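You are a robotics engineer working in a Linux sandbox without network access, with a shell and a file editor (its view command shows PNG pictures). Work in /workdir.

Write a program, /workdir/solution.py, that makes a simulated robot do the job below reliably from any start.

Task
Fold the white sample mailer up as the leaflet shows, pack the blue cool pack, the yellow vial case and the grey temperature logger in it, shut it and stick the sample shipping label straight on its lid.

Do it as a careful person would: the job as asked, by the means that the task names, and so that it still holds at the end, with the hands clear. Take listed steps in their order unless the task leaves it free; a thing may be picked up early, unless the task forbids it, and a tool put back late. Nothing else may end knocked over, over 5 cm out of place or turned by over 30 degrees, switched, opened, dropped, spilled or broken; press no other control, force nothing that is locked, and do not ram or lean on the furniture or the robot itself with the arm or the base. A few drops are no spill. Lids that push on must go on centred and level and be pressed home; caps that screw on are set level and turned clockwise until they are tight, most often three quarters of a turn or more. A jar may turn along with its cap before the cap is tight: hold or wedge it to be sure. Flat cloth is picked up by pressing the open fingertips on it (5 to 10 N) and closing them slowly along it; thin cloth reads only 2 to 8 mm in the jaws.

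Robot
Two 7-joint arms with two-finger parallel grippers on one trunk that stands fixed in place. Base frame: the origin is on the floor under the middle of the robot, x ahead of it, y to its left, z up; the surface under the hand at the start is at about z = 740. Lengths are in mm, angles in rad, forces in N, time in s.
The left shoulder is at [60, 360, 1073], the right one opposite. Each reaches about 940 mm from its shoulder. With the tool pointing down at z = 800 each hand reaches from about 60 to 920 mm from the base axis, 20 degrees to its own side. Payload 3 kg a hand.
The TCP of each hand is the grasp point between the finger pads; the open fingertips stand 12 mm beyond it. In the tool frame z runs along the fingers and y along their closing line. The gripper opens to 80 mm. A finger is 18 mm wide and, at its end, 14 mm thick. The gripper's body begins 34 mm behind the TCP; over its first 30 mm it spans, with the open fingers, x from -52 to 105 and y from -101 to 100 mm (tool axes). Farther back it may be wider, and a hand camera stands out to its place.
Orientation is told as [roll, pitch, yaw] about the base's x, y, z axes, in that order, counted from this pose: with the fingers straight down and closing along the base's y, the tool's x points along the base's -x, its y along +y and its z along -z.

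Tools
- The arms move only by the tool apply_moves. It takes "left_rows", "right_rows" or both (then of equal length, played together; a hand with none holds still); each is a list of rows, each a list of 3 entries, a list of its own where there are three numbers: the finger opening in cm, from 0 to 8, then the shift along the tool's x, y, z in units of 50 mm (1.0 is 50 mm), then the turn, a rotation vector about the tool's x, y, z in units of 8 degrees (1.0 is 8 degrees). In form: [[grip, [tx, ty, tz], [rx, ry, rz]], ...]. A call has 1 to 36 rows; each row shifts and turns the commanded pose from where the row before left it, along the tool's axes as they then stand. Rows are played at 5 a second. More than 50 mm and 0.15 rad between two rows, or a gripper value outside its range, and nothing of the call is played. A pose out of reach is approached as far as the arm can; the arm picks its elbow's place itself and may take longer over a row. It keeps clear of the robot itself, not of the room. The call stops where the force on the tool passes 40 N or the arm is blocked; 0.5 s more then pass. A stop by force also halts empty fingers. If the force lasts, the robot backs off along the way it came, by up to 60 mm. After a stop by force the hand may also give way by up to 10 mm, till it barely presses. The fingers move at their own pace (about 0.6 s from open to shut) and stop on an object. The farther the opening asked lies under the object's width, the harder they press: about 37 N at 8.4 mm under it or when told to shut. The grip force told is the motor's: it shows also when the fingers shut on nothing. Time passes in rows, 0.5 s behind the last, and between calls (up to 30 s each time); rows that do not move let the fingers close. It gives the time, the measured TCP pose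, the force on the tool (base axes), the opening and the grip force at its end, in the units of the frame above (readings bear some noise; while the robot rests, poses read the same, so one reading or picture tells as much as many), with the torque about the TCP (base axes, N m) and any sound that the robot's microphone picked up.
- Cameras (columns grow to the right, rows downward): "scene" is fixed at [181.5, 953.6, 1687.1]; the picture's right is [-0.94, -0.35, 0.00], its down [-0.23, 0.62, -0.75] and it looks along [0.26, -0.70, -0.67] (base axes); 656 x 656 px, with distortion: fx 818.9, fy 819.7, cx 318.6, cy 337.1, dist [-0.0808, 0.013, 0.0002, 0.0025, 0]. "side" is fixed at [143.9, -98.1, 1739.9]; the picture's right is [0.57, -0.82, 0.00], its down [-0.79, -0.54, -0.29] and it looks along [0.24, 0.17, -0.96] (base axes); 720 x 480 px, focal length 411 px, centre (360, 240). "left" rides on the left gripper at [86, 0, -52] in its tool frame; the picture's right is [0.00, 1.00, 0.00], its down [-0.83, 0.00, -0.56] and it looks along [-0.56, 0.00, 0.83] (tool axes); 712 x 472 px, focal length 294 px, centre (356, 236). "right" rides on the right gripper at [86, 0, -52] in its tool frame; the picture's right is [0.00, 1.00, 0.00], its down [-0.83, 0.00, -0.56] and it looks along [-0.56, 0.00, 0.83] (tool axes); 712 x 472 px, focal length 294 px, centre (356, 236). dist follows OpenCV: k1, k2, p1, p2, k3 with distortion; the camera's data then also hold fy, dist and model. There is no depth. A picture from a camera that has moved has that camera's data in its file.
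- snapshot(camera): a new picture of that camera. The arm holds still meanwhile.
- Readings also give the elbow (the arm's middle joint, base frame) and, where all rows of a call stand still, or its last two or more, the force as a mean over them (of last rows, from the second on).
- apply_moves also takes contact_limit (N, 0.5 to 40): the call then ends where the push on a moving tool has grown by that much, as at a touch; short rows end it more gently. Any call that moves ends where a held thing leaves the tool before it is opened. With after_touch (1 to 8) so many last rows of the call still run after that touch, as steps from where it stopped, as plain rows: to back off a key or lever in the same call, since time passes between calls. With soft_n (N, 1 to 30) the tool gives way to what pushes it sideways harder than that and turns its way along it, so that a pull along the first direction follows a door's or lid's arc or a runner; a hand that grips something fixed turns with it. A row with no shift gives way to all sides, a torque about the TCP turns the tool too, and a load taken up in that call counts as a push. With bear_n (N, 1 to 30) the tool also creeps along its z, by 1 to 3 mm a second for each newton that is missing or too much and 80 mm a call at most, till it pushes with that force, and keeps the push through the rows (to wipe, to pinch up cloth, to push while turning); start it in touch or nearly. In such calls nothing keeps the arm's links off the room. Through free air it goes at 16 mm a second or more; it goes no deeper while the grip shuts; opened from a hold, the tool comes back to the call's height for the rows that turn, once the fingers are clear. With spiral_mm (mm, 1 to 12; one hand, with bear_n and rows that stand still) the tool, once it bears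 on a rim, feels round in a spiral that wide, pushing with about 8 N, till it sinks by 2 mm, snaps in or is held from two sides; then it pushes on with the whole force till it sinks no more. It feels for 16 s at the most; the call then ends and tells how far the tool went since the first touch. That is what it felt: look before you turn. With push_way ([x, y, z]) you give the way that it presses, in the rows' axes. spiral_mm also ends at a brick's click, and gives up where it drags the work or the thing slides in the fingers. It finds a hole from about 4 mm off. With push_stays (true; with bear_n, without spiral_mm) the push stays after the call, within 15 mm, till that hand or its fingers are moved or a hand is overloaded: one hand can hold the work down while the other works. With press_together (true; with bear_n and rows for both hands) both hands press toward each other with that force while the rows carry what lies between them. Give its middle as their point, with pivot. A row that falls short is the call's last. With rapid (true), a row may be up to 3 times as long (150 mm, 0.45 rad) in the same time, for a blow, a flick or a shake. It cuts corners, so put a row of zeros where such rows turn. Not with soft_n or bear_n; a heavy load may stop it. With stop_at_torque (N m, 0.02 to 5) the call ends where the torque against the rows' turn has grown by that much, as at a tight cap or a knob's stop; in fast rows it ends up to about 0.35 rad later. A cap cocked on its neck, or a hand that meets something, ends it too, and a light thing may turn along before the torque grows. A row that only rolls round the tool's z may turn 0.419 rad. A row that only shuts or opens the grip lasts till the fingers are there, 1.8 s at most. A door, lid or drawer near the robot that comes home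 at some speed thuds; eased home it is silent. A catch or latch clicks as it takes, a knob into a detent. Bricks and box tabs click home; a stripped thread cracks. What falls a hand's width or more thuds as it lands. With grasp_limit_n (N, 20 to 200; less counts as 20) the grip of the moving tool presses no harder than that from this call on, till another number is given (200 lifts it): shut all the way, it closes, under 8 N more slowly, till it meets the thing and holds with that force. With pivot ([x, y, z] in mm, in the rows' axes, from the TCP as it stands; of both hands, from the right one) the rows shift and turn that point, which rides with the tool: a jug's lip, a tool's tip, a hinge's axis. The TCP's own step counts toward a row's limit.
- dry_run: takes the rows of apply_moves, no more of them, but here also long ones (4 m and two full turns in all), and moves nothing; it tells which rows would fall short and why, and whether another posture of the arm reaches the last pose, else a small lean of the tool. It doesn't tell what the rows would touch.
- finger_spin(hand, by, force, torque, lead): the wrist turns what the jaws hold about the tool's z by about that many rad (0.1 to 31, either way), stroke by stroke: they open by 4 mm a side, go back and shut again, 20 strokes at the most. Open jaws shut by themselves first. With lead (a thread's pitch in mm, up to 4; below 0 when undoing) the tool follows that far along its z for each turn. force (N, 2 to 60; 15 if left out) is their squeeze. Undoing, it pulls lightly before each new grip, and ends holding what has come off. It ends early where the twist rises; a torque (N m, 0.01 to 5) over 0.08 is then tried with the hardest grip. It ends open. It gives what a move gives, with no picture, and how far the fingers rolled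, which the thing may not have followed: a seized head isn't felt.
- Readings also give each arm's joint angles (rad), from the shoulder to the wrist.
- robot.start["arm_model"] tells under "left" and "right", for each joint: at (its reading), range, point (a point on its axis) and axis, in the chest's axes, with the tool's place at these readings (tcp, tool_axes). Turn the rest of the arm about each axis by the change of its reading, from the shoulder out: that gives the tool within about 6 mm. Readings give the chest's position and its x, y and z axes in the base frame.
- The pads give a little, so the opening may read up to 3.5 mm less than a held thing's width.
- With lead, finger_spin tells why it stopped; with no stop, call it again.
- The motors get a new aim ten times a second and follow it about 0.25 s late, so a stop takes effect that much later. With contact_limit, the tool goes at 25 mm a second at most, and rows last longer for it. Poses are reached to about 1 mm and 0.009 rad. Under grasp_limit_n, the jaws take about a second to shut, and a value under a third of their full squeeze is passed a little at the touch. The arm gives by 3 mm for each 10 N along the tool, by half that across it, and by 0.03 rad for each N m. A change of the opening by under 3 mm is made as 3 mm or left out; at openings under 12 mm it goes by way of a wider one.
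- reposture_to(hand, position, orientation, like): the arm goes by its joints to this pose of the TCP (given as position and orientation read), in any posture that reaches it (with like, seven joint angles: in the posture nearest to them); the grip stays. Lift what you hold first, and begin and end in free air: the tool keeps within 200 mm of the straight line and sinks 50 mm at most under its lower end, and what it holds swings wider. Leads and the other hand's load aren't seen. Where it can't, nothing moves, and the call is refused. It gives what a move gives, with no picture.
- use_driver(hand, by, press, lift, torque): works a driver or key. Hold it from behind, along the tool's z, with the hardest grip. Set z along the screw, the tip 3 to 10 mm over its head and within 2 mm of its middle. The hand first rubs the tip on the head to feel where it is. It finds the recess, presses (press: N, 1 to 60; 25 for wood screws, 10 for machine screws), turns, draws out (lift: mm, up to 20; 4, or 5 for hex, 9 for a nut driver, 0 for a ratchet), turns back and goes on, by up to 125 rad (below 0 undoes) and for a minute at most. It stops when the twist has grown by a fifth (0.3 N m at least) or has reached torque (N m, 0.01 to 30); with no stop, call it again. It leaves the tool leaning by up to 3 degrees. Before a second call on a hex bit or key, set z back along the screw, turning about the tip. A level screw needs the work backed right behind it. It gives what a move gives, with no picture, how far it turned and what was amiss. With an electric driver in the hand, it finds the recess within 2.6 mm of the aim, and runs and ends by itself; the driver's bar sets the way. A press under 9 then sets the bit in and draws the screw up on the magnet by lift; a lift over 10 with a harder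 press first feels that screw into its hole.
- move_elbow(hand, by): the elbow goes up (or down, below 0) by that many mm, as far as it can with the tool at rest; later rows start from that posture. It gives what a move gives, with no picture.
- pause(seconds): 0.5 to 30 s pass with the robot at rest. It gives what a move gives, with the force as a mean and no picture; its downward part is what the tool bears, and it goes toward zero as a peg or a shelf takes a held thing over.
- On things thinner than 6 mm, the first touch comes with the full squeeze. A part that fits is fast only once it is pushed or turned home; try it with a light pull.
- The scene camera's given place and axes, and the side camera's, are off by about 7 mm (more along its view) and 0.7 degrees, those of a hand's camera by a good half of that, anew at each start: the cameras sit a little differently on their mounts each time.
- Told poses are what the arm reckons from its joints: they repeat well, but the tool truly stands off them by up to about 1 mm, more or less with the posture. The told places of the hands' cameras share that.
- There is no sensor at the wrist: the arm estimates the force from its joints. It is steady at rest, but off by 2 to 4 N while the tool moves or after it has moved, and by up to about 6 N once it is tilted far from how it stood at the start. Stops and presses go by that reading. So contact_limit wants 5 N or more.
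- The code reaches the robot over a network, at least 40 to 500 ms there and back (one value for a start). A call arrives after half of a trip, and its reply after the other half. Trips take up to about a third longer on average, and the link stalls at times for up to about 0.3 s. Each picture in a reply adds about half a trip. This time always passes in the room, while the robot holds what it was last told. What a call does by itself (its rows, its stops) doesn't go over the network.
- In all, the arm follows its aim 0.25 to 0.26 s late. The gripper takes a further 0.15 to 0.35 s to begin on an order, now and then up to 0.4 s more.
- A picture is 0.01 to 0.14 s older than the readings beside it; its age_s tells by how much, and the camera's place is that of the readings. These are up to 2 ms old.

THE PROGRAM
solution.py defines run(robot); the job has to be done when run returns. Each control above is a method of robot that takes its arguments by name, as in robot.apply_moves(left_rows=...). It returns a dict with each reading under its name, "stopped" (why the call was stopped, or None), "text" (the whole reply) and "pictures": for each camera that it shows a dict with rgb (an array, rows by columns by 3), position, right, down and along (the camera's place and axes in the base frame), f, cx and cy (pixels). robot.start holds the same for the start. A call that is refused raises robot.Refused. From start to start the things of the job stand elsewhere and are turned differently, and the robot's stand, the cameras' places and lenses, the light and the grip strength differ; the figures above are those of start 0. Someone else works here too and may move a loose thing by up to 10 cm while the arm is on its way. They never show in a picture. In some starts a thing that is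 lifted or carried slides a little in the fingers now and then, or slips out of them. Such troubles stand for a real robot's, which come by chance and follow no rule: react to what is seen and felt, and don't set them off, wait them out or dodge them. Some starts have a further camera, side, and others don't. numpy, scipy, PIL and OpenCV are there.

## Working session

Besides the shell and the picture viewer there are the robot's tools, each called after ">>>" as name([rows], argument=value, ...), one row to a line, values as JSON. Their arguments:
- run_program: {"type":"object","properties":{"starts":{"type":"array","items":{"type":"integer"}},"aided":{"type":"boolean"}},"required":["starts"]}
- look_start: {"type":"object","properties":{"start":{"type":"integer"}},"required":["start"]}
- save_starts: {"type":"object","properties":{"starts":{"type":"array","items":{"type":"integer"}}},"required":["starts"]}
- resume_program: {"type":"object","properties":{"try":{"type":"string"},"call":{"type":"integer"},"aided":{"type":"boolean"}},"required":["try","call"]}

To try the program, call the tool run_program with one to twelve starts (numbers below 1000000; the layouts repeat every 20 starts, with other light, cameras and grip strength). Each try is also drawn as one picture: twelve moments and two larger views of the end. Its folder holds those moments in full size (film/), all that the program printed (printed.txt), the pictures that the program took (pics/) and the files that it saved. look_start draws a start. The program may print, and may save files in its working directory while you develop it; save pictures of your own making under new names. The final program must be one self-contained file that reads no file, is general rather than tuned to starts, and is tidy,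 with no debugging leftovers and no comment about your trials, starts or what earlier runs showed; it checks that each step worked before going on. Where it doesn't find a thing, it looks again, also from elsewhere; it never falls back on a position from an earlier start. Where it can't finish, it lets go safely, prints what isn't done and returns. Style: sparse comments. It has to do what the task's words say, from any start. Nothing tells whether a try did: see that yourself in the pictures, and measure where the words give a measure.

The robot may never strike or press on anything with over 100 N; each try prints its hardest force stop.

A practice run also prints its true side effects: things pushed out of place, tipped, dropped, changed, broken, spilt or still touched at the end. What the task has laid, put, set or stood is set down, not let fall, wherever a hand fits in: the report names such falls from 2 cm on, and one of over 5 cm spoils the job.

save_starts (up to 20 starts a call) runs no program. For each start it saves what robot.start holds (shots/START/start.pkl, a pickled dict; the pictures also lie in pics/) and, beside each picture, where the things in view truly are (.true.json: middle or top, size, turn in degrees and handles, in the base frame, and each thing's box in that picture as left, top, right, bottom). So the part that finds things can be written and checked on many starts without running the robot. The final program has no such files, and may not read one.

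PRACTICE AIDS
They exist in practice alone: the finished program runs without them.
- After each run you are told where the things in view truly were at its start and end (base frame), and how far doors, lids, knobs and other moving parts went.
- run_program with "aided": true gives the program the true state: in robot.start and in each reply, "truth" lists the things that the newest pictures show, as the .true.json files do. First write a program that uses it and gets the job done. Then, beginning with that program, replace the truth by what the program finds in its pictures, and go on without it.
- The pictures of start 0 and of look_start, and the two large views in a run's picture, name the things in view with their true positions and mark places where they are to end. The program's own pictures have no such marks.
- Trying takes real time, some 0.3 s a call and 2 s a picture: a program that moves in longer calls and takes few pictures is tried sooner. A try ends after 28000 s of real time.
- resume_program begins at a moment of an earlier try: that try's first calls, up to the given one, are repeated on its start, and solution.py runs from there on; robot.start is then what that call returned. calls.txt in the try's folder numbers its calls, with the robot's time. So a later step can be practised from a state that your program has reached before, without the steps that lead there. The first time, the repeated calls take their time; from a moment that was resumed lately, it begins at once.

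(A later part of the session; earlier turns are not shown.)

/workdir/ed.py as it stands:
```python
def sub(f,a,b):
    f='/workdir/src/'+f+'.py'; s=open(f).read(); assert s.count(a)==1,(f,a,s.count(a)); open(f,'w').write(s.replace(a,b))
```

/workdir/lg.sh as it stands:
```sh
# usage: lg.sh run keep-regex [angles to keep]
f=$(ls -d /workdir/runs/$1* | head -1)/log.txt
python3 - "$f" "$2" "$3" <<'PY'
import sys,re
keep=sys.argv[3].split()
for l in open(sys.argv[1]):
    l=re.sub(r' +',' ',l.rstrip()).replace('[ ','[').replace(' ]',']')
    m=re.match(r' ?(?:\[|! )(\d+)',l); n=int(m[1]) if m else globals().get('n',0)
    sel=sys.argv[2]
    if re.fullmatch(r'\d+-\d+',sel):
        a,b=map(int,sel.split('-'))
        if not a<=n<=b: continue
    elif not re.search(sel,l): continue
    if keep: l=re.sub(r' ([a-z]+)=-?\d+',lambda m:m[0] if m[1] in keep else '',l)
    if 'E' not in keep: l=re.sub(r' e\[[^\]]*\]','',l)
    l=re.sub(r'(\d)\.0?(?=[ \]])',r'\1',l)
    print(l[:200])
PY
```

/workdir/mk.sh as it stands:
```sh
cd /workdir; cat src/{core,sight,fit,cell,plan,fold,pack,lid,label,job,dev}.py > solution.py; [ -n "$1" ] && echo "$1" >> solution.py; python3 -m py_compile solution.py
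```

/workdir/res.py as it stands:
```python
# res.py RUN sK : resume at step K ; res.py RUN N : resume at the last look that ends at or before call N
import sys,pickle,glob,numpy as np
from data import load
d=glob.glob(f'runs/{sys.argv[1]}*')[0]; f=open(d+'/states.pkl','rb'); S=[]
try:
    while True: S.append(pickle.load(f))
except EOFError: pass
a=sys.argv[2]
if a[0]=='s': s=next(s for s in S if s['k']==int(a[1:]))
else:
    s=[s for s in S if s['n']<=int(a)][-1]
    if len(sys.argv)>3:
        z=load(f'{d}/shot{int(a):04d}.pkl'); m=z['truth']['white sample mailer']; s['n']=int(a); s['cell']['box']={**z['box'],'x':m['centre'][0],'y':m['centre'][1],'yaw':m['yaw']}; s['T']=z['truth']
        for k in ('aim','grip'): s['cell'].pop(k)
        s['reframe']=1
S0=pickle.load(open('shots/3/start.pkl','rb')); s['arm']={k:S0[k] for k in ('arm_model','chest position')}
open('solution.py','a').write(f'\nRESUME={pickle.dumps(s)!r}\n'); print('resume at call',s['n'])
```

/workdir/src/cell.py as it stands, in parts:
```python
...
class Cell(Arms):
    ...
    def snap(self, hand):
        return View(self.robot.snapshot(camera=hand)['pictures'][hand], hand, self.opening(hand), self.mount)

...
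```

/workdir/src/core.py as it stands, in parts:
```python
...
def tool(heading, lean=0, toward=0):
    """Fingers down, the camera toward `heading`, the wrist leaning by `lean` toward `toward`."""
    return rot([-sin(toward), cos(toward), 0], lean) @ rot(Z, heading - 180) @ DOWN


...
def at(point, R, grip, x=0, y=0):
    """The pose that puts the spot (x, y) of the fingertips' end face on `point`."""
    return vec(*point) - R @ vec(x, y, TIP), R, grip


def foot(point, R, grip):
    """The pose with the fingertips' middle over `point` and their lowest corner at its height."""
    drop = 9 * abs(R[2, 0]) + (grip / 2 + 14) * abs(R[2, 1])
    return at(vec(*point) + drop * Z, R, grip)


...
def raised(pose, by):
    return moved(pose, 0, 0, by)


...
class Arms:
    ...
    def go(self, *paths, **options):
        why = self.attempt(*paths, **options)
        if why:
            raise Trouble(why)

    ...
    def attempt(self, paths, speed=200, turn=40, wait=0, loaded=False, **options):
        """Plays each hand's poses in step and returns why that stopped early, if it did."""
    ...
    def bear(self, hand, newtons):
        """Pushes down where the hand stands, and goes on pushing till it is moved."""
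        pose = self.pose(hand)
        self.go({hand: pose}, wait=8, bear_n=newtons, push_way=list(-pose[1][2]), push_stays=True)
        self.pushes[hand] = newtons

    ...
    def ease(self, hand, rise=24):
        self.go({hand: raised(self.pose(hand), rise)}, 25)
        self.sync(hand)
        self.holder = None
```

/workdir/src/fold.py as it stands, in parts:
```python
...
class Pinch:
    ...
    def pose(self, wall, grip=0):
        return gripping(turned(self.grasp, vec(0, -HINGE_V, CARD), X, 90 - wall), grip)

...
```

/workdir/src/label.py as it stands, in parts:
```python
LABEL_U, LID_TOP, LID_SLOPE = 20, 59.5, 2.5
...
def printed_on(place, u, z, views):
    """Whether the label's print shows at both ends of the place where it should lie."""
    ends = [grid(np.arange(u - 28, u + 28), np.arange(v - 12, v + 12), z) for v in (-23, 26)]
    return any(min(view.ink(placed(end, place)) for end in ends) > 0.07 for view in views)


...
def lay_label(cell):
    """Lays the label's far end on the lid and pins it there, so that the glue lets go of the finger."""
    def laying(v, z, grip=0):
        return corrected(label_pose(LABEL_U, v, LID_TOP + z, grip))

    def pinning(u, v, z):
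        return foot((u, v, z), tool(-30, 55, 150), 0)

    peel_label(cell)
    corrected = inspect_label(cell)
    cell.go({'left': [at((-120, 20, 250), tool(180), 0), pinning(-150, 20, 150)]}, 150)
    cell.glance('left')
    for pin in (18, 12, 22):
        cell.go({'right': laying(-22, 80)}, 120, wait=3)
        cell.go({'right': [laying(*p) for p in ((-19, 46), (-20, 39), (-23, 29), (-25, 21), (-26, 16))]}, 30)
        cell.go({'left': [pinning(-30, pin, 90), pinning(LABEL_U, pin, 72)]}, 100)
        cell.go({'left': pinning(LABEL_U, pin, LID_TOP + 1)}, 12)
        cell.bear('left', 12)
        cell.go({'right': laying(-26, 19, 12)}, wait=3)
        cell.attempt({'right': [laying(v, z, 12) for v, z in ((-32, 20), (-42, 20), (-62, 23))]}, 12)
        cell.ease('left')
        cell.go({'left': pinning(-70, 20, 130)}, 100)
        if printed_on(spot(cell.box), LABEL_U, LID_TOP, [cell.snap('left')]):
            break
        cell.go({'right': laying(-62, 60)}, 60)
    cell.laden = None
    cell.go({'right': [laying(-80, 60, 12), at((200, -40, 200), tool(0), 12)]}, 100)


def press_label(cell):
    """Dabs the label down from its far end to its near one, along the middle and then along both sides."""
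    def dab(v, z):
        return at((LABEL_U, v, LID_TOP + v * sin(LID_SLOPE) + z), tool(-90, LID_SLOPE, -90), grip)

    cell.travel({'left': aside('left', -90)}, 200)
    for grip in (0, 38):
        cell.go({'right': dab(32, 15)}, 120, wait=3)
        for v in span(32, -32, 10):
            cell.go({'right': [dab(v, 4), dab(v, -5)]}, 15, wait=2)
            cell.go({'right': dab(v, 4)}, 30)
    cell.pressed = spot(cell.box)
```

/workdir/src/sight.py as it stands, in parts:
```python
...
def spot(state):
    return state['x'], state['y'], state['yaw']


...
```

```bash
cd /workdir; cat src/fold.py
```

```text
FRONT_RAISED, EAR_REST, TRUNK, PINCHED = 35, 68, 144, 1.2


def hold_down(cell, hand, place, R, grip, newtons):
    cell.go({hand: [foot((*place, z), R, grip) for z in (70, 9)]}, 120)
    cell.go({hand: foot((*place, 1), R, grip)}, 10)
    cell.holder = hand
    cell.press(hand, newtons)


def wall_top(hand, out, z, grip, skew=0):
    """Fingers lying from the side over the top of that side's wall or ears."""
    return at((SIDE[hand] * (EAR_U + out), 0, z), sided(hand, 180 + skew, 80, skew), grip, x=-9)


class Pinch:
    """One hand's hold on the front wall."""

    def __init__(self, cell, hand, u=58, lean=27, newtons=25):
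        self.cell, self.hand, self.rest = cell, hand, cell.box['front']
        cell.holder = hand
        self.grasp = vec(SIDE[hand] * u, -HINGE_V, 48), sided(hand, 0, lean, 0), 0
        around = self.pose(self.rest, 40)
        cell.fly(hand, moved(around, 0, -10, 90), around)
        cell.glance(hand)
        cell.go({hand: [raised(around, 35), around]}, 100)
        cell.go({hand: self.pose(self.rest)}, wait=3, grasp_limit_n=newtons)
        if cell.opening(hand) < PINCHED:
            raise Trouble('the fingers missed the front wall')

    def pose(self, wall, grip=0):
        return gripping(turned(self.grasp, vec(0, -HINGE_V, CARD), X, 90 - wall), grip)

    def bring(self, path, *pace):
        self.cell.bring(self.hand, path, PINCHED, *pace)

    def steady(self):
        self.cell.go({self.hand: [self.grasp, raised(self.grasp, -4)]}, 10, 15)

    def release(self):
        around = self.pose(self.rest, 30)
        self.cell.go({self.hand: self.pose(self.rest)}, 20, 15)
        self.cell.go({self.hand: around}, wait=3)
        self.cell.go({self.hand: [raised(around, 32), moved(around, 0, -10, 100)]})
        self.cell.holder = None


def aside(hand, heading=0):
    return at((SIDE[hand] * 280, -20, 210), sided(hand, heading), 80)


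def fold_front(cell):
    """Scoops up the front wall, which hangs over the bench's edge, with the fingers as flat as the trunk allows."""
    def under(v, z):
        return at((44, v, z), tool(90, 15, -90), 0, x=9)

    def pushing(a):
        rim = vec(44, -HINGE_V - 57 * cos(a) - CARD * sin(a), CARD + 57 * sin(a) - CARD * cos(a))
        lean = min(np.interp(a, (75, 139), (42, 46)), np.degrees(np.arcsin(min(1, (cell.origin[0] + rim[1] - TRUNK) / 222))))
        slope, depth = max(a, 90 - lean), np.interp(a, (90, 139), (22, 14))
        return at(rim + depth * vec(0, cos(slope), -sin(slope)), tool(90, lean, -90), 0, x=9)

    cell.go({'right': at((120, -50, 170), tool(90), 0), 'left': at((-170, 30, 170), tool(90), 0)})
    cell.glance('left')
    cell.go({'right': [at((60, -110, 70), tool(90), 0), under(-121, 30)]}, 100)
    if cell.box['front'] < FRONT_RAISED:
        cell.go({'right': [under(-121, 10), under(-116, -14), under(-112, -27), raised(pushing(0), -8)]}, 100)
        hold_down(cell, 'left', (0, -24), tool(90, 24, 90), 0, 17)
        cell.go({'right': [pushing(a) for a in (*span(0, 66, 11), 45, 25)]}, 25)
        cell.ease('left')
    else:
        cell.go({'right': moved(pushing(25), 0, -12, 0)}, 100)
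    hold_down(cell, 'left', (0, 10), tool(90, 22, 90), 0, 18)
    cell.go({'right': [pushing(a) for a in span(25, 139, 12)]}, 25)
    cell.dwell(9)
    cell.go({'right': [pushing(a) for a in (115, 95, 65)] + [moved(pushing(65), 20, -5, 55)]}, 60)
    cell.ease('left')


def hold_flat(cell):
    """Holds the right side panel down, which also rocks a tilted mailer back onto its base."""
    cell.go({'right': foot((168, 0, 130), tool(0, 24, 0), 76)})
    hold_down(cell, 'right', (168, 0), tool(0, 24, 0), 76, 17)


def lift_back(cell):
    """Breaks the back crease by lifting the base while the back wall is held flat."""
    R, place = tool(90, 23, 108), (-100, 97)
    cell.go({'left': [at((-170, 60, 170), tool(90), 0), foot((*place, 70), R, 0)]})
    pinch = Pinch(cell, 'right', 66)
    hold_down(cell, 'left', place, R, 0, 16)

    def swung(*angles):
        return [moved(pinch.pose(pinch.rest + 0.7 * a), 0, 113 * (1 - cos(a)), 113 * sin(a)) for a in angles]

    try:
        pinch.bring(swung(10, 20, 30, 40, 50, 60, 70, 78, 86), 50)
        cell.dwell(9)
        pinch.bring(swung(72, 60, 46), 50)
        held = cell.pose('left')
        cell.go({'left': [raised(held, 27), moved(held, -60, 10, 87), moved(held, -190, -20, 157)]}, 100)
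        cell.holder = 'right'
        pinch.bring(swung(34, 22, 10, 0), 50)
    except Trouble:
        cell.retreat()
        cell.travel({h: aside(h) for h in HANDS}, 220)
        hold_flat(cell)
        raise
    pinch.release()


def fold_back(cell):
    lean, u, start = 72, 101, cell.box['back'] - 5

    def pushing(a, out=0):
        r = np.interp(a, (35, 90), (132, 118))
        point = vec(-u - out, HINGE_V + r * cos(a), CARD + r * sin(a))
        return against(point, vec(0, sin(a), -cos(a)), tool(0, lean, 180), overlap=(131 - u) / sin(lean))

    cell.go({'left': at((-260, 60, 220), tool(-90), 0), 'right': foot((168, 0, 130), tool(0, 24, 0), 76)})
    cell.glance('right')
    hold_flat(cell)
    cell.go({'left': [raised(pushing(start, 50), 110), pushing(start, 35), pushing(start)]}, 150)
    cell.go({'left': [pushing(a) for a in span(start, 142, 14)[1:]]}, 50)
    cell.dwell(9)
    cell.go({'left': [pushing(a) for a in (120, 100, 80)] + [pushing(80, 50)]}, 80)
    cell.go({'left': at((-250, 20, 200), tool(-90), 40)})
    cell.ease('right')


def carry(cell, goal):
    """Draws the mailer over the bench by its front wall."""
    cell.go({'left': aside('left')})
    pinch = Pinch(cell, 'right')
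    cell.go({'right': raised(pinch.pose(pinch.rest), 2)}, 10)
    cell.frame(*goal)
    cell.box.update(zip(PLACE, goal))
    pinch.bring([raised(pinch.pose(pinch.rest), 2)], 60, 15)
    pinch.release()


def fold_ears(cell, hand):
    s = SIDE[hand]

    def back(a):
        turn, grip = np.clip(a, 0, 90), np.interp(a, (-15, 15), (56, 80))
        R = sided(hand, -turn, np.interp(a, (35, 90), (25, 12)), -turn + np.interp(a, (60, 105), (0, 40)))
        point = vec(s * EAR_U, HINGE_V + 4, np.interp(a, (40, 90), (16, 28))) + np.interp(a, (40, 90), (44, 38)) * vec(s * cos(a), -sin(a), 0)
        return against(point, vec(s * sin(a), cos(a), 0), R, grip, finger=-vec(s * sin(turn), cos(turn), 0))

    def front(a):
        point = vec(s * (EAR_U + 37 * cos(a)), 37 * sin(a) - HINGE_V, 28)
        return against(point, vec(s * sin(a), -cos(a), 0), sided(hand, 0, 15, 0), 80, finger=Y)

    cell.go({hand: aside(hand)})
    pinch = Pinch(cell, OTHER[hand])
    pinch.steady()
    if cell.box[hand + ' back ear'] < EAR_REST:
        cell.go({hand: [moved(back(-15), s * 40, 0, 110), moved(back(-15), s * 35, 0, 0), back(-15)]}, 120)
        cell.stroke({hand: [back(a) for a in range(0, 151, 15)]}, 40)
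        cell.dwell(9)
        cell.go({hand: [back(a) for a in (130, 110, 90)] + [raised(back(80), 10), moved(back(80), s * 5, -30, 60)]}, 60)
    if cell.box[hand + ' front ear'] < EAR_REST:
        cell.go({hand: [raised(front(-15), 70), front(-15)]}, 120)
        cell.stroke({hand: [front(a) for a in (*range(0, 136, 15), 145)]}, 40)
        cell.dwell(9)
        cell.go({hand: [front(a) for a in (125, 105, 85, 65)] + [raised(front(65), 110)]}, 80)
    cell.go({hand: aside(hand)})
    pinch.release()


def crease_side(cell, hand):
    """Breaks a side's crease by tipping the mailer over it, so that a finger gets under that wall."""
    s, holder = SIDE[hand], OTHER[hand]
    cell.go({hand: at((s * 380, -20, 260), tool(-90), 80)})
    pinch = Pinch(cell, holder, newtons=36)

    def tipped(*angles):
        return [turned(pinch.grasp, vec(s * HINGE_U, 0, CARD), s * Y, a, (-s * 0.8 * a, 0, min(a, 2))) for a in angles]

    pinch.bring(tipped(0, 10, 20, 30, 40, 50, 60), 60, 25)
    cell.dwell(4)
    pinch.bring(tipped(45, 30, 15, 0), 60, 25)
    pinch.release()


def hold_ears(cell, hand):
    """Presses one side's ears level and draws them together, which stands the front and back walls upright."""
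    def pressing(z, gap):
        return moved(wall_top(hand, -9, z, gap, -6), 0, off * np.clip((gap - 44) / 36, 0, 1), 0)

    off = 33 * (cos(cell.box['back']) - cos(cell.box['front']))
    cell.go({hand: [wall_top(hand, 90, 150, 80), wall_top(hand, 15, 80, 80, -6)]})
    cell.sync(hand)
    cell.go({hand: [pressing(70, 80), pressing(56, 80)]}, 20)
    cell.go({hand: [pressing(z, gap) for z, gap in zip(span(55, 50, 0.6), span(76, 44, 3.6))]}, 6)
    if cell.local(cell.measured(hand)[0])[2] > 65.3:
        cell.go({hand: pressing(50, 38)}, wait=3)
    cell.bear(hand, 14)


def roll_side(cell, hand):
    """Raises a side wall, rolls it over the ears and squeezes it till its tabs click into the base."""
    s, holder, R = SIDE[hand], OTHER[hand], tool(-90)

    def raising(a, out=0):
        lean = min(np.degrees(np.arcsin(1.21 * sin(min(a, 45)) - 0.22)), np.interp(a, (55, 90), (25, 0)))
        u, z = HINGE_U + 121 * cos(a) + 8.5 * cos(lean) - 12 * sin(lean) + out, 121 * sin(a) - 8.5 * sin(lean) - 12 * cos(lean)
        return at((s * u, -8, z), sided(hand, -90, lean, 0), 80, y=-47 * np.sign(R[0, 1]) * s)

    def rolling(a):
        root = vec(s * (HINGE_U - 6.9 * sin(a / 2)), -8, 59.5 + 6.9 * cos(a / 2))
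        return against(root + 40 * vec(-s * sin(a), 0, cos(a)), vec(s * cos(a), 0, sin(a)), R, 80, finger=-s * X)

    def astride(gap, z, grip=None):
        return vec(s * (96.5 - gap / 2), -8, z), R, gap if grip is None else grip

    cell.go({hand: aside(hand, -90)})
    pinch = Pinch(cell, holder) if holder in cell.locked else None
    pinch.steady() if pinch else hold_ears(cell, holder)
    first = min(cell.box[hand + ' wall'], 50) - 2
    cell.go({hand: moved(raising(first, 12), s * 20, 0, 90)})
    cell.sync(hand)
    cell.go({hand: raising(first, 12)})
    cell.go({hand: [raising(a) for a in span(first, 90, 12)]}, 50)
    cell.go({hand: [rolling(a) for a in (*range(0, 136, 15), 145)]}, 40)
    (u, _, z), before = cell.pose(hand)[0], cell.clicks
    cell.go({hand: [(vec(u + s * (gap / 2 - 40), -8, z), R, gap) for gap in span(80, 136.5 - s * u, 5)]}, 12)
    for k in range(3):
        for squeeze in ((36, 30), (24, 32), (10, 34, 0), (10, 27, 0), (10, 21, 0), (10, 21, 18), (10, 16, 18))[2 * (k > 0):]:
            cell.attempt({hand: astride(*squeeze)}, 8, wait=4, grasp_limit_n=200)
        if cell.clicks > before:
            cell.locked.add(hand)
            break
    cell.go({hand: astride(10, 34, 30)}, 15, wait=3)
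    cell.go({hand: [astride(10, 99, 30), aside(hand, -90)]})
    if pinch:
        pinch.release()
    else:
        cell.ease(holder)
        cell.go({holder: wall_top(holder, 90, 150, 44)})
```

```bash
cd /workdir; ./lg.sh 088 "586-640" "E" | cut -c1-230
```

```text
[587 peel_label:1490] l[-279.9 -20 221.6] e[0.1 0 -0.7] F[-1 0 1] g80 | box [2.1 1.2 1] y-0.1 t0 LAB[392.4 182.3 75] y26 t0 z[74 76]
[588 peel_label:1492] r[-1.1 -19.1 203.6] e[-1.1 0.9 1.3] F[0 0 -1] g80 | box [-429.4 7.7 1] y-25.9 t0 LAB[0.8 0.6 75] y0 t0 z[74 76]
 ink 0.37
 ink 0.29
[590 fly:325] r[-1.9 -19.8 279.7] e[-0.2 -0.7 -0.3] F[-1 -1 -1] g80 | box [-429.8 10.7 1] y-26.3 t0 LAB[0.3 0.5 75] y-0 t0 z[74 76]
 fly 591 r -1.1 1.1 1 2 -2.2 0.2 -0.5 -> -1.6 1.5 1.6 2.3 -1.7 0.8 -1.1 peel_label lay_label
[593 fly:330] r[-0.7 -58 110.5] e[-0.7 0.6 -0.3] F[-2 1 -2] g38 | box [-429.8 10.7 1] y-26.3 t0 LAB[0.3 0.5 75] y-0 t0 z[74 76]
[594 peel_label:1500] r[0.3 -31.8 85.4] e[0.3 -0.3 0.6] F[0 -1 -3] g32 | box [-429.8 10.7 1] y-26.3 t0 LAB[0.3 0.5 75] y-0 t0 z[74 76]
[595 peel_label:1501] r[0.4 -33.7 86.2] e[0.4 -1.2 0.4] F[-1 -3 -3] g15 | box [-429.8 10.7 1] y-26.3 t0 LAB[0.3 0.5 78] y-0 t1 z[75 81]
[596 peel_label:1503] r[-0.3 -34 96.4] e[-0.3 2.6 3.6] F[3 7 4] g0 | box [-429.8 10.7 1] y-26.3 t0 LAB[0.6 3.7 84] y-0 t0 z[75 94]
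[597 peel_label:1505] r[0.4 -48.9 101] e[0.4 -0.3 0.2] F[0 0 -3] g0 | box [-429.8 10.7 1] y-26.3 t0 LAB[0.6 -11.6 87] y-0 t8 z[75 98]
[598 peel_label:1505] r[0.1 -63.1 123.6] e[0.1 0.4 -0.2] F[-1 1 -4] g0 | box [-429.8 10.7 1] y-26.3 t0 LAB[0.7 -29 98] y-0 t34 z[75 121]
[599 peel_label:1505] r[-0.4 -63.1 169.3] e[-0.4 0.4 0.5] F[1 -1 -4] g0 | box [-429.8 10.7 1] y-26.3 t0 LAB[0.1 -35.3 136] y-0 t50 z[105 167]
[600 fly:325] r[420.4 126.1 279.3] e[-0 1.3 -0.7] F[-1 -1 -3] g0 | box [2.1 1.2 1] y-0.1 t0 LAB[409 151.1 246] y26 t51 z[216 277]
 fly 601 r 0.9 0.5 -0 2.2 -1.9 0.8 1 -> 0.6 -0.1 -0 2.5 -1.8 0.6 0.7 inspect_label lay_label
[603 fly:330] r[159.7 -31.9 141.2] e[-0.3 0.5 -0.3] F[0 -1 -4] g0 | box [2.1 1.2 1] y-0.1 t0 LAB[160.1 4.3 116] y-0 t36 z[93 139]
[604 inspect_label:1513] l[160.7 41.7 261.4] e[0.7 1.7 -0.9] F[-1 1 2] g80 | box [2.1 1.2 1] y-0.1 t0 LAB[161.1 4.3 116] y-0 t37 z[92 140]
[606 lay_label:1533] l[-155.2 25 171.6] e[0.5 0.4 -0.4] F[0 1 2] g0 | box [2.1 1.2 1] y-0.1 t0 LAB[161.2 3.3 116] y-0 t37 z[92 140]
[607 lay_label:1533] l[-158 25.3 163.6] e[0.7 0.3 -0.8] F[2 1 3] g0 | box [2.1 1.2 1] y-0.1 t0 LAB[160.2 3.3 116] y-0 t37 z[92 140]
[609 lay_label:1536] r[20.1 -36.6 149] e[0.5 -0.2 0] F[0 -1 -4] g0 | box [2.1 1.2 1] y-0.1 t0 LAB[21.2 0.2 123] y-1 t37 z[100 147]
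[610 lay_label:1537] r[20 -40.3 85.9] e[0.4 0 0.9] F[0 0 -2] g0 | box [2.1 1.2 1] y-0.1 t0 LAB[21.1 1.2 72] y-1 t15 z[60 84]
[611 lay_label:1538] l[12 21.6 87.4] e[0.7 -1.4 1] F[0 2 2] g0 | box [2.1 1.2 1] y-0.1 t0 LAB[21.1 1.2 72] y-1 t15 z[60 84]
[612 lay_label:1539] l[11.5 22.4 76.8] e[0.2 -0.6 1.9] F[0 2 6] g0 | box [2.1 1.2 1] y-0.1 t0 LAB[21.1 1.2 72] y-1 t19 z[59 84]
[613 bear:335] l[11.9 22.7 74.9] e[0.6 -0.3 -0] F[-1 1 11] g0 | box [2.1 1.2 1] y-0.1 t0 LAB[21.1 1.2 72] y-1 t22 z[59 84]
[614 lay_label:1541] l[11.9 22.7 74.9] e[0 0 0] F[-1 1 11] g0 r[20.1 -40.2 88.4] e[0.5 0.2 0.4] F[0 -1 -3] g12 | box [2.1 1.2 1] y-0.1 t0 LAB[21.3 -1.8 70] y-1 t14 z[59 81]
[615 lay_label:1542] l[11.9 22.8 74.9] e[-0 0.1 0] F[0 1 11] g0 r[19.2 -76.9 92.1] e[-0.5 -0.5 0.1] F[0 0 -2] g12 | box [2.1 1.2 1] y-0.1 t0 LAB[24.1 -37.7 72] y-6 t19 z[59 85]
[616 ease:347] l[10.7 21.9 95.6] e[-1.3 -0.9 -3.3] F[0 2 -1] g0 | box [2.1 1.2 1] y-0.1 t0 LAB[24 -36.7 72] y-6 t19 z[59 85]
[617 lay_label:1544] l[-78.4 26.1 144.2] e[0.3 1 -0.2] F[-1 2 2] g0 | box [2.1 1.2 1] y-0.1 t0 LAB[24 -36.7 72] y-6 t19 z[59 86]
 ink 0.14
 ink 0.00
[619 lay_label:1547] r[20.2 -77 128.6] e[0.6 -0.6 -0.4] F[0 -2 -3] g0 | box [2.1 1.2 1] y-0.1 t0 LAB[24.2 -39.7 103] y-4 t37 z[78 128]
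[620 lay_label:1536] r[20.2 -37 149.1] e[0.5 -0.6 0.1] F[0 -1 -2] g0 | box [2.1 1.2 1] y-0.1 t0 LAB[24.2 0.3 123] y-4 t37 z[98 148]
[621 lay_label:1537] r[19.5 -40.6 85.7] e[-0.1 -0.2 0.7] F[-1 -1 -2] g0 | box [2.1 1.2 1] y-0.1 t0 LAB[24.1 1.3 72] y-4 t14 z[60 85]
[622 lay_label:1538] l[12.1 16.9 86.5] e[0.8 -0.1 0.1] F[-1 2 2] g0 | box [2.1 1.2 1] y-0.1 t0 LAB[24.1 1.3 73] y-4 t14 z[60 85]
[623 lay_label:1539] l[12.4 18.4 77.1] e[1.2 1.3 2.2] F[0 2 8] g0 | box [2.1 1.2 1] y-0.1 t0 LAB[24.1 1.3 72] y-4 t20 z[59 84]
[624 bear:335] l[12.5 18.4 76.6] e[1.3 1.3 1.7] F[-1 1 11] g0 | box [2.1 1.2 1] y-0.1 t0 LAB[24.1 1.3 72] y-4 t19 z[59 84]
[625 lay_label:1541] l[12.4 18.4 75.1] e[-0.1 -0 -1.5] F[-1 0 12] g0 r[20.1 -40.6 88.3] e[0.5 -0.2 0.3] F[-1 0 -3] g12 | box [2.1 1.2 1] y-0.1 t0 LAB[24.2 -0.7 71] y-5 t11 z[59 83]
[626 lay_label:1542] l[12.4 18.4 75.2] e[-0.1 -0 -1.4] F[-1 1 11] g0 r[19.5 -77.3 92.3] e[-0.1 -0.9 0.3] F[0 0 -2] g12 | box [2.1 1.2 1] y-0.1 t0 LAB[24.4 -3.7 59] y-5 t2 z[57 61]
[627 ease:347] l[11.6 17.7 96.1] e[-1 -0.7 -4.5] F[0 3 1] g0 | box [2.1 1.2 1] y-0.1 t0 LAB[24.4 -3.7 59] y-5 t2 z[57 61]
[628 lay_label:1544] l[-79 24.8 143.9] e[-0.3 -0.2 -0.5] F[0 2 2] g0 | box [2.1 1.2 1] y-0.1 t0 LAB[24.4 -3.7 59] y-5 t2 z[57 61]
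 ink 0.28
 ink 0.23
[630 lay_label:1549] r[200.9 -41.2 212.3] e[0.9 -1.2 0] F[-1 -1 0] g12 | box [2.1 1.2 1] y-0.1 t0 LAB[24.4 -3.7 59] y-5 t2 z[57 61]
[631 both_sides:784] l[-138.9 -21.3 210.9] e[0 0.2 -0.7] F[0 1 2] g80 r[139.9 -22.3 211.6] e[0.9 -0.9 0] F[1 -1 -2] g80 | box [2.1 1.2 1] y-0.1 t0 LAB[24.4 -3.7 59] y-5 t2 z[57 61]
 ink 0.24
 ink 0.19
 = 0.84 [547.7 60.7 -92.8] err [2.7 0.4] -0.2 lfe:75/90 vial case cool pack logger
 # after cool pack: [-43.3 -1.8 11] y-91 t0 vial case: [52.9 -2.1 12] y-89 t0 logger: [3.7 0.5 11] y-90 t0 label: [25 -4.5 59] y-5 t2
STEP 17 pressing the label down call 633
[634 press_label:1557] l[-280.6 -18.7 220.5] e[-0.6 1.3 -1.8] F[-2 2 1] g80 | box [2.7 0.4 1] y-0.2 t0 LAB[25 -4.5 59] y-5 t2 z[57 61]
[635 press_label:1559] r[20.1 30.8 89.3] e[0.1 -0.7 1.1] F[0 -1 -1] g0 | box [2.7 0.4 1] y-0.2 t0 LAB[25 -4.5 59] y-5 t2 z[57 61]
[636 press_label:1561] r[19.8 31.9 72.9] e[-0.2 0.4 4.7] F[0 -3 6] g0 | box [1.6 1.4 1] y-0.2 t0 LAB[25 -4.5 59] y-5 t2 z[57 61]
[637 press_label:1562] r[20.1 31.4 78.3] e[0.1 -0.1 1.1] F[1 -1 -2] g0 | box [2.6 1.4 1] y-0.2 t0 LAB[25 -4.5 59] y-5 t2 z[57 61]
[638 press_label:1561] r[20 22.3 72.3] e[0 -0 4.5] F[0 -2 5] g0 | box [1.6 1.4 1] y-0.2 t0 LAB[24.9 -3.5 59] y-5 t2 z[57 61]
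[639 press_label:1562] r[20.1 21.9 78.1] e[0.1 -0.4 1.3] F[-1 -1 -2] g0 | box [1.6 1.4 1] y-0.2 t0 LAB[24.9 -3.5 59] y-5 t2 z[57 61]
[640 press_label:1561] r[20.3 13.4 71.9] e[0.3 0.2 4.5] F[1 -3 6] g0 | box [1.6 1.4 1] y-0.2 t0 LAB[24.9 -3.5 59] y-5 t2 z[57 61]
```

```bash
cd /workdir; for r in 084_start100 084_start101 084_start102; do echo == $r; ./lg.sh $r "lay_label|bear:|ease|ink|STEP 1[67]" "zz" | awk '/STEP 16/{f=1} /STEP 17/{f=0} f' | cut -c1-200 | tail -16; done
```

```text
== 084_start100
[529 lay_label:1505] l[-156 24.4 171.3] F[0 -1 0] g0 | box [1.4 -0.3 1] y0.3 t0 LAB[161.4 1.4 116] y0 t37 z[92 140]
[530 lay_label:1505] l[-158.9 24.8 164] F[-1 1 0] g0 | box [1.4 -0.3 1] y0.3 t0 LAB[161.4 1.4 116] y0 t37 z[92 139]
[532 lay_label:1508] r[16.1 -33.4 147.4] F[-1 1 -2] g0 | box [1.4 -0.3 1] y0.3 t0 LAB[18.4 0.8 122] y-2 t37 z[98 146]
[533 lay_label:1509] r[15.5 -37.8 83.8] F[-1 1 0] g0 | box [1.4 -0.3 1] y0.3 t0 LAB[17.4 0.8 71] y-2 t13 z[60 82]
[534 lay_label:1510] l[12.3 23.3 86.1] F[-3 1 0] g0 | box [1.4 -0.3 1] y0.3 t0 LAB[17.4 0.8 71] y-2 t13 z[60 82]
[535 lay_label:1511] l[12.1 23.3 76.6] F[-2 0 6] g0 | box [1.4 -0.3 1] y0.3 t0 LAB[18.4 0.8 71] y-2 t14 z[60 82]
[536 bear:323] l[12.6 23.8 75.2] F[1 -1 12] g0 | box [1.4 -0.3 1] y0.3 t0 LAB[18.4 0.8 71] y-2 t18 z[59 82]
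[537 lay_label:1513] l[12.5 23.7 75.1] F[1 -1 12] g0 r[15.9 -37.9 86.8] F[-1 2 -1] g12 | box [1.4 -0.3 1] y0.3 t0 LAB[18.4 -2.2 70] y-2 t13 z[60 80]
[538 lay_label:1514] l[12.5 23.7 75] F[1 -1 12] g0 r[16.1 -74 91.2] F[-1 1 -1] g12 | box [1.4 -0.3 1] y0.3 t0 LAB[18.4 -4.2 59] y-2 t2 z[57 61]
[539 ease:335] l[11.3 23.3 95.5] F[-2 2 -1] g0 | box [1.4 -0.3 1] y0.3 t0 LAB[18.4 -3.2 59] y-2 t2 z[57 61]
[540 lay_label:1516] l[-79 24.7 143.6] F[-2 1 0] g0 | box [1.4 -0.3 1] y0.3 t0 LAB[18.4 -3.2 59] y-2 t2 z[57 61]
 ink 0.25
 ink 0.26
[542 lay_label:1521] r[200.8 -40.1 212.1] F[-1 0 -1] g12 | box [1.4 -0.3 1] y0.3 t0 LAB[18.4 -3.2 59] y-2 t2 z[57 61]
 ink 0.23
 ink 0.23
== 084_start101
[469 lay_label:1505] l[-155.9 23.3 170.7] F[0 4 1] g0 | box [3 1.5 1] y0.5 t0 LAB[160.3 3.7 117] y-1 t36 z[93 140]
[470 lay_label:1505] l[-158.2 24.6 163.5] F[0 3 0] g0 | box [3 1.5 1] y0.5 t0 LAB[160.3 3.7 117] y-1 t36 z[93 140]
[472 lay_label:1508] r[22.4 -36.2 148.2] F[1 2 0] g0 | box [3 1.5 1] y0.5 t0 LAB[21 -0.3 123] y1 t37 z[99 147]
[473 lay_label:1509] r[22.5 -39.9 85.3] F[2 2 2] g0 | box [3 1.5 1] y0.5 t0 LAB[21 1.7 72] y1 t14 z[60 84]
[474 lay_label:1510] l[11.5 22.4 86.2] F[0 3 2] g0 | box [3 1.5 1] y0.5 t0 LAB[21 1.7 72] y1 t14 z[60 84]
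[475 lay_label:1511] l[11.6 23 76.8] F[1 2 6] g0 | box [3 1.5 1] y0.5 t0 LAB[21 1.7 72] y1 t18 z[59 84]
[476 bear:323] l[11.8 23.6 75.6] F[2 2 12] g0 | box [2 1.6 2] y0.5 t0 LAB[21 0.7 72] y1 t21 z[59 84]
[477 lay_label:1513] l[11.9 23.7 75.5] F[2 2 11] g0 r[22.7 -40.3 88.1] F[1 2 2] g12 | box [3 1.5 2] y-0.5 t0 LAB[20.9 -1.3 70] y1 t17 z[59 82]
[478 lay_label:1514] l[11.8 23.8 75.5] F[2 2 11] g0 r[21.8 -76.9 91.7] F[0 2 1] g12 | box [2 1.6 2] y-0.5 t0 LAB[20.8 -3.2 59] y1 t3 z[57 61]
[479 ease:335] l[11.2 22.9 94.6] F[1 5 0] g0 | box [2 1.6 1] y0.5 t0 LAB[20.8 -3.2 59] y1 t3 z[57 61]
[480 lay_label:1516] l[-79.5 25.5 144.9] F[2 3 -1] g0 | box [2 1.6 1] y0.5 t0 LAB[20.8 -3.2 59] y1 t3 z[57 61]
 ink 0.27
 ink 0.19
[482 lay_label:1521] r[199.4 -40.3 212.4] F[-1 2 0] g12 | box [2 1.6 1] y0.5 t0 LAB[20.8 -3.2 59] y1 t3 z[57 61]
 ink 0.21
 ink 0.20
== 084_start102
[526 lay_label:1505] l[-155.7 23.7 170.6] F[-2 3 0] g0 | box [-0.7 0.8 1] y-0.1 t0 LAB[159.3 0.7 117] y-0 t37 z[94 141]
[527 lay_label:1505] l[-159.7 24.3 163.4] F[-4 2 0] g0 | box [-0.7 0.8 1] y-0.1 t0 LAB[159.3 1.7 117] y-0 t37 z[94 141]
[529 lay_label:1508] r[20.5 -34.5 148.4] F[1 -2 1] g0 | box [-0.7 0.8 1] y-0.1 t0 LAB[20.2 -0.6 123] y-0 t37 z[99 147]
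[530 lay_label:1509] r[20.7 -38.1 84.7] F[1 -1 3] g0 | box [-0.7 0.8 1] y-0.1 t0 LAB[20.3 1.4 72] y-0 t14 z[60 83]
[531 lay_label:1510] l[12.2 22.8 86.6] F[-2 3 0] g0 | box [-0.7 0.8 1] y-0.1 t0 LAB[20.3 1.4 72] y-0 t15 z[60 84]
[532 lay_label:1511] l[12.3 22.8 76.3] F[-2 1 6] g0 | box [-0.7 0.8 1] y-0.1 t0 LAB[20.3 1.4 72] y-0 t19 z[60 84]
[533 bear:323] l[12.4 23.4 75] F[-2 0 12] g0 | box [-0.7 0.8 1] y-0.1 t0 LAB[20.3 1.4 71] y-0 t21 z[59 84]
[534 lay_label:1513] l[12.4 23.4 74.9] F[-2 0 12] g0 r[21.1 -38.1 87.2] F[-1 -1 1] g12 | box [-0.7 0.8 1] y-0.1 t0 LAB[20.2 -1.6 70] y-0 t13 z[60 81]
[535 lay_label:1514] l[12.4 23.4 74.9] F[-2 0 11] g0 r[20.9 -74.7 91.8] F[0 -1 0] g12 | box [-0.7 0.8 1] y-0.1 t0 LAB[21.1 -6.7 59] y-0 t2 z[57 61]
[536 ease:335] l[11.8 23 94.7] F[-3 2 -1] g0 | box [-0.7 1.8 1] y-0.1 t0 LAB[20.1 -6.6 59] y-1 t2 z[57 61]
[537 lay_label:1516] l[-78.5 23.9 144.6] F[-3 3 0] g0 | box [-0.7 1.8 1] y-0.1 t0 LAB[20.1 -6.6 59] y-1 t2 z[57 61]
 ink 0.32
 ink 0.30
[539 lay_label:1521] r[200.1 -40.8 213.9] F[0 -2 0] g12 | box [-0.7 1.8 1] y-0.1 t0 LAB[20.1 -6.6 59] y-1 t2 z[57 61]
 ink 0.32
 ink 0.33
```

```bash
cd /workdir; python3 - <<'E'
from ed import sub
s=open('src/label.py').read()
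a=s.index("    for pin in (18, 12, 22):"); b=s.index("def press_label")
s=s[:a]+'''    cell.go({'right': laying(-22, 80)}, 120, wait=3)
    cell.go({'right': [laying(*p) for p in ((-19, 46), (-20, 39), (-23, 29), (-25, 21), (-26, 16))]}, 30)
    cell.go({'left': pinning(-50, 20, 30)}, 100)
    for u, v in ((0, 24), (13, 21), (-13, 21), (0, 13)):
        cell.go({'left': [raised(cell.pose('left'), 11), pinning(u, v, 10)]}, 60)
        cell.go({'left': pinning(u, v, 1)}, 12)
        cell.bear('left', 12)
    cell.go({'right': laying(-26, 19, 12)}, wait=3)
    cell.attempt({'right': [laying(v, z, 12) for v, z in ((-32, 20), (-42, 20), (-62, 23))]}, 12)
    cell.ease('left')
    cell.go({'left': pinning(-90, 20, 70)}, 100)
    if printed_on(spot(cell.box), LABEL_U, LID_TOP, [cell.snap('left')]):
        cell.laden = None
    cell.go({'right': [laying(-70, 60), at((200, -40, 200), tool(0), 0)]}, 100)


'''+s[b:]
s=s.replace("return foot((u, v, z), tool(-30, 55, 150), 0)","return foot((LABEL_U + u, v, LID_TOP + z), tool(-30, 55, 150), 0)").replace("pinning(-150, 20, 150)","pinning(-170, 20, 90)")
open('src/label.py','w').write(s)
E
bash mk.sh "STOP=17"; python3 res.py 088_start103 s16
```

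```text
resume at call 586
```

>>> resume_program(try="088_start103", call=586, aided=true)

```text
start 103: the program ran to its end; ended at 1531 s after 46 calls; force stops 3, the hardest at 54 N; side effects: none; picture: runs/089_start103/film.png
truly, at the start (base frame, mm): white sample mailer middle [574.0, -62.0, 741.0], turned -72.0 degrees; blue cool pack middle [537.0, 258.0, 748.0], turned -130.0 degrees; white sample mailer inside top [578.0, -61.0, 743.0], turned -72.0 degrees; yellow vial case middle [781.0, 265.0, 749.0], turned 170.0 degrees; grey temperature logger middle [543.0, -330.0, 748.0], turned -169.0 degrees; sample shipping label middle [709.0, -341.0, 815.0], turned -67.0 degrees; white sample mailer left inner wall middle [515.0, 115.0, 741.0], turned to 0.0 degrees (shut 90.0, open 0.0); label feeder middle [748.0, -325.0, 777.0], turned -67.0 degrees; white sample mailer left wall top middle [525.0, 85.0, 741.0], turned to 0.0 degrees (shut 90.0, open 0.0); white sample mailer left outer wall middle [536.0, 54.0, 741.0], turned to -0.0 degrees (shut 90.0, open 0.0); white sample mailer left back ear middle [618.0, 74.0, 741.0], turned to 0.0 degrees (shut 90.0, open 0.0); white sample mailer right inner wall middle [633.0, -239.0, 741.0], turned to 0.0 degrees (shut 90.0, open 0.0); white sample mailer left front ear middle [458.0, 20.0, 741.0], turned to -0.0 degrees (shut 90.0, open 0.0); white sample mailer right wall top middle [623.0, -209.0, 741.0], turned to 0.0 degrees (shut 90.0, open 0.0); white sample mailer right front ear middle [531.0, -197.0, 741.0], turned to -0.0 degrees (shut 90.0, open 0.0); white sample mailer right outer wall middle [613.0, -178.0, 741.0], turned to -0.0 degrees (shut 90.0, open 0.0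)
truly, at the end (base frame, mm): white sample mailer middle [554.0, 59.0, 741.0], turned -89.0 degrees; blue cool pack middle [533.0, 364.0, 748.0], turned -130.0 degrees; white sample mailer inside top [558.0, 59.0, 743.0], turned -89.0 degrees; yellow vial case middle [779.0, 317.0, 749.0], turned 166.0 degrees; grey temperature logger middle [543.0, -330.0, 748.0], turned -169.0 degrees; sample shipping label middle [542.0, 41.0, 798.0], turned -93.0 degrees; white sample mailer right wall top middle [555.0, -31.0, 799.0], turned to 92.6 degrees (shut 90.0, open 0.0); white sample mailer left lid wing middle [554.0, 137.0, 776.0], turned to 101.0 degrees (shut 90.0, open 0.0); white sample mailer left front ear middle [520.0, 151.0, 770.0], turned to 84.0 degrees (shut 90.0, open 0.0); white sample mailer right lid wing middle [556.0, -21.0, 776.0], turned to 96.1 degrees (shut 90.0, open 0.0); white sample mailer right outer wall middle [555.0, -35.0, 771.0], turned to 89.5 degrees (shut 90.0, open 0.0); white sample mailer right inner wall middle [555.0, -27.0, 771.0], turned to 86.7 degrees (shut 90.0, open 0.0); white sample mailer left back ear middle [584.0, 153.0, 769.0], turned to 81.6 degrees (shut 90.0, open 0.0); white sample mailer left inner wall middle [552.0, 244.0, 759.0], turned to 0.9 degrees (shut 90.0, open 0.0); white sample mailer left wall top middle [552.0, 213.0, 752.0], turned to 0.8 degrees (shut 90.0, open 0.0); white sample mailer left outer wall middle [552.0, 181.0, 747.0], turned to 10.0 degrees (shut 90.0, open 0.0)
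truly, parts that move: white sample mailer left inner wall turns from 90 (shut) to 0 (open) degrees: 0 at the start, 0 to 1.1 on the way, 0.9 at the end; white sample mailer left wall top turns from 90 (shut) to 0 (open) degrees: 0 at the start, 0 to 1 on the way, 0.8 at the end; white sample mailer left outer wall turns from 90 (shut) to 0 (open) degrees: -0 at the start, -0 to 11 on the way, 10 at the end; white sample mailer left back ear turns from 90 (shut) to 0 (open) degrees: 0 at the start, 0 to 84.9 on the way, 81.6 at the end; white sample mailer right inner wall turns from 90 (shut) to 0 (open) degrees: 0 at the start, 0 to 88.8 on the way, 86.7 at the end; white sample mailer left front ear turns from 90 (shut) to 0 (open) degrees: -0 at the start, -0 to 85.9 on the way, 84 at the end; white sample mailer right wall top turns from 90 (shut) to 0 (open) degrees: 0 at the start, 0 to 92.8 on the way, 92.6 at the end; white sample mailer right front ear turns from 90 (shut) to 0 (open) degrees: -0 at the start, -0 to 89.6 on the way, 89.5 at the end
DONE
```

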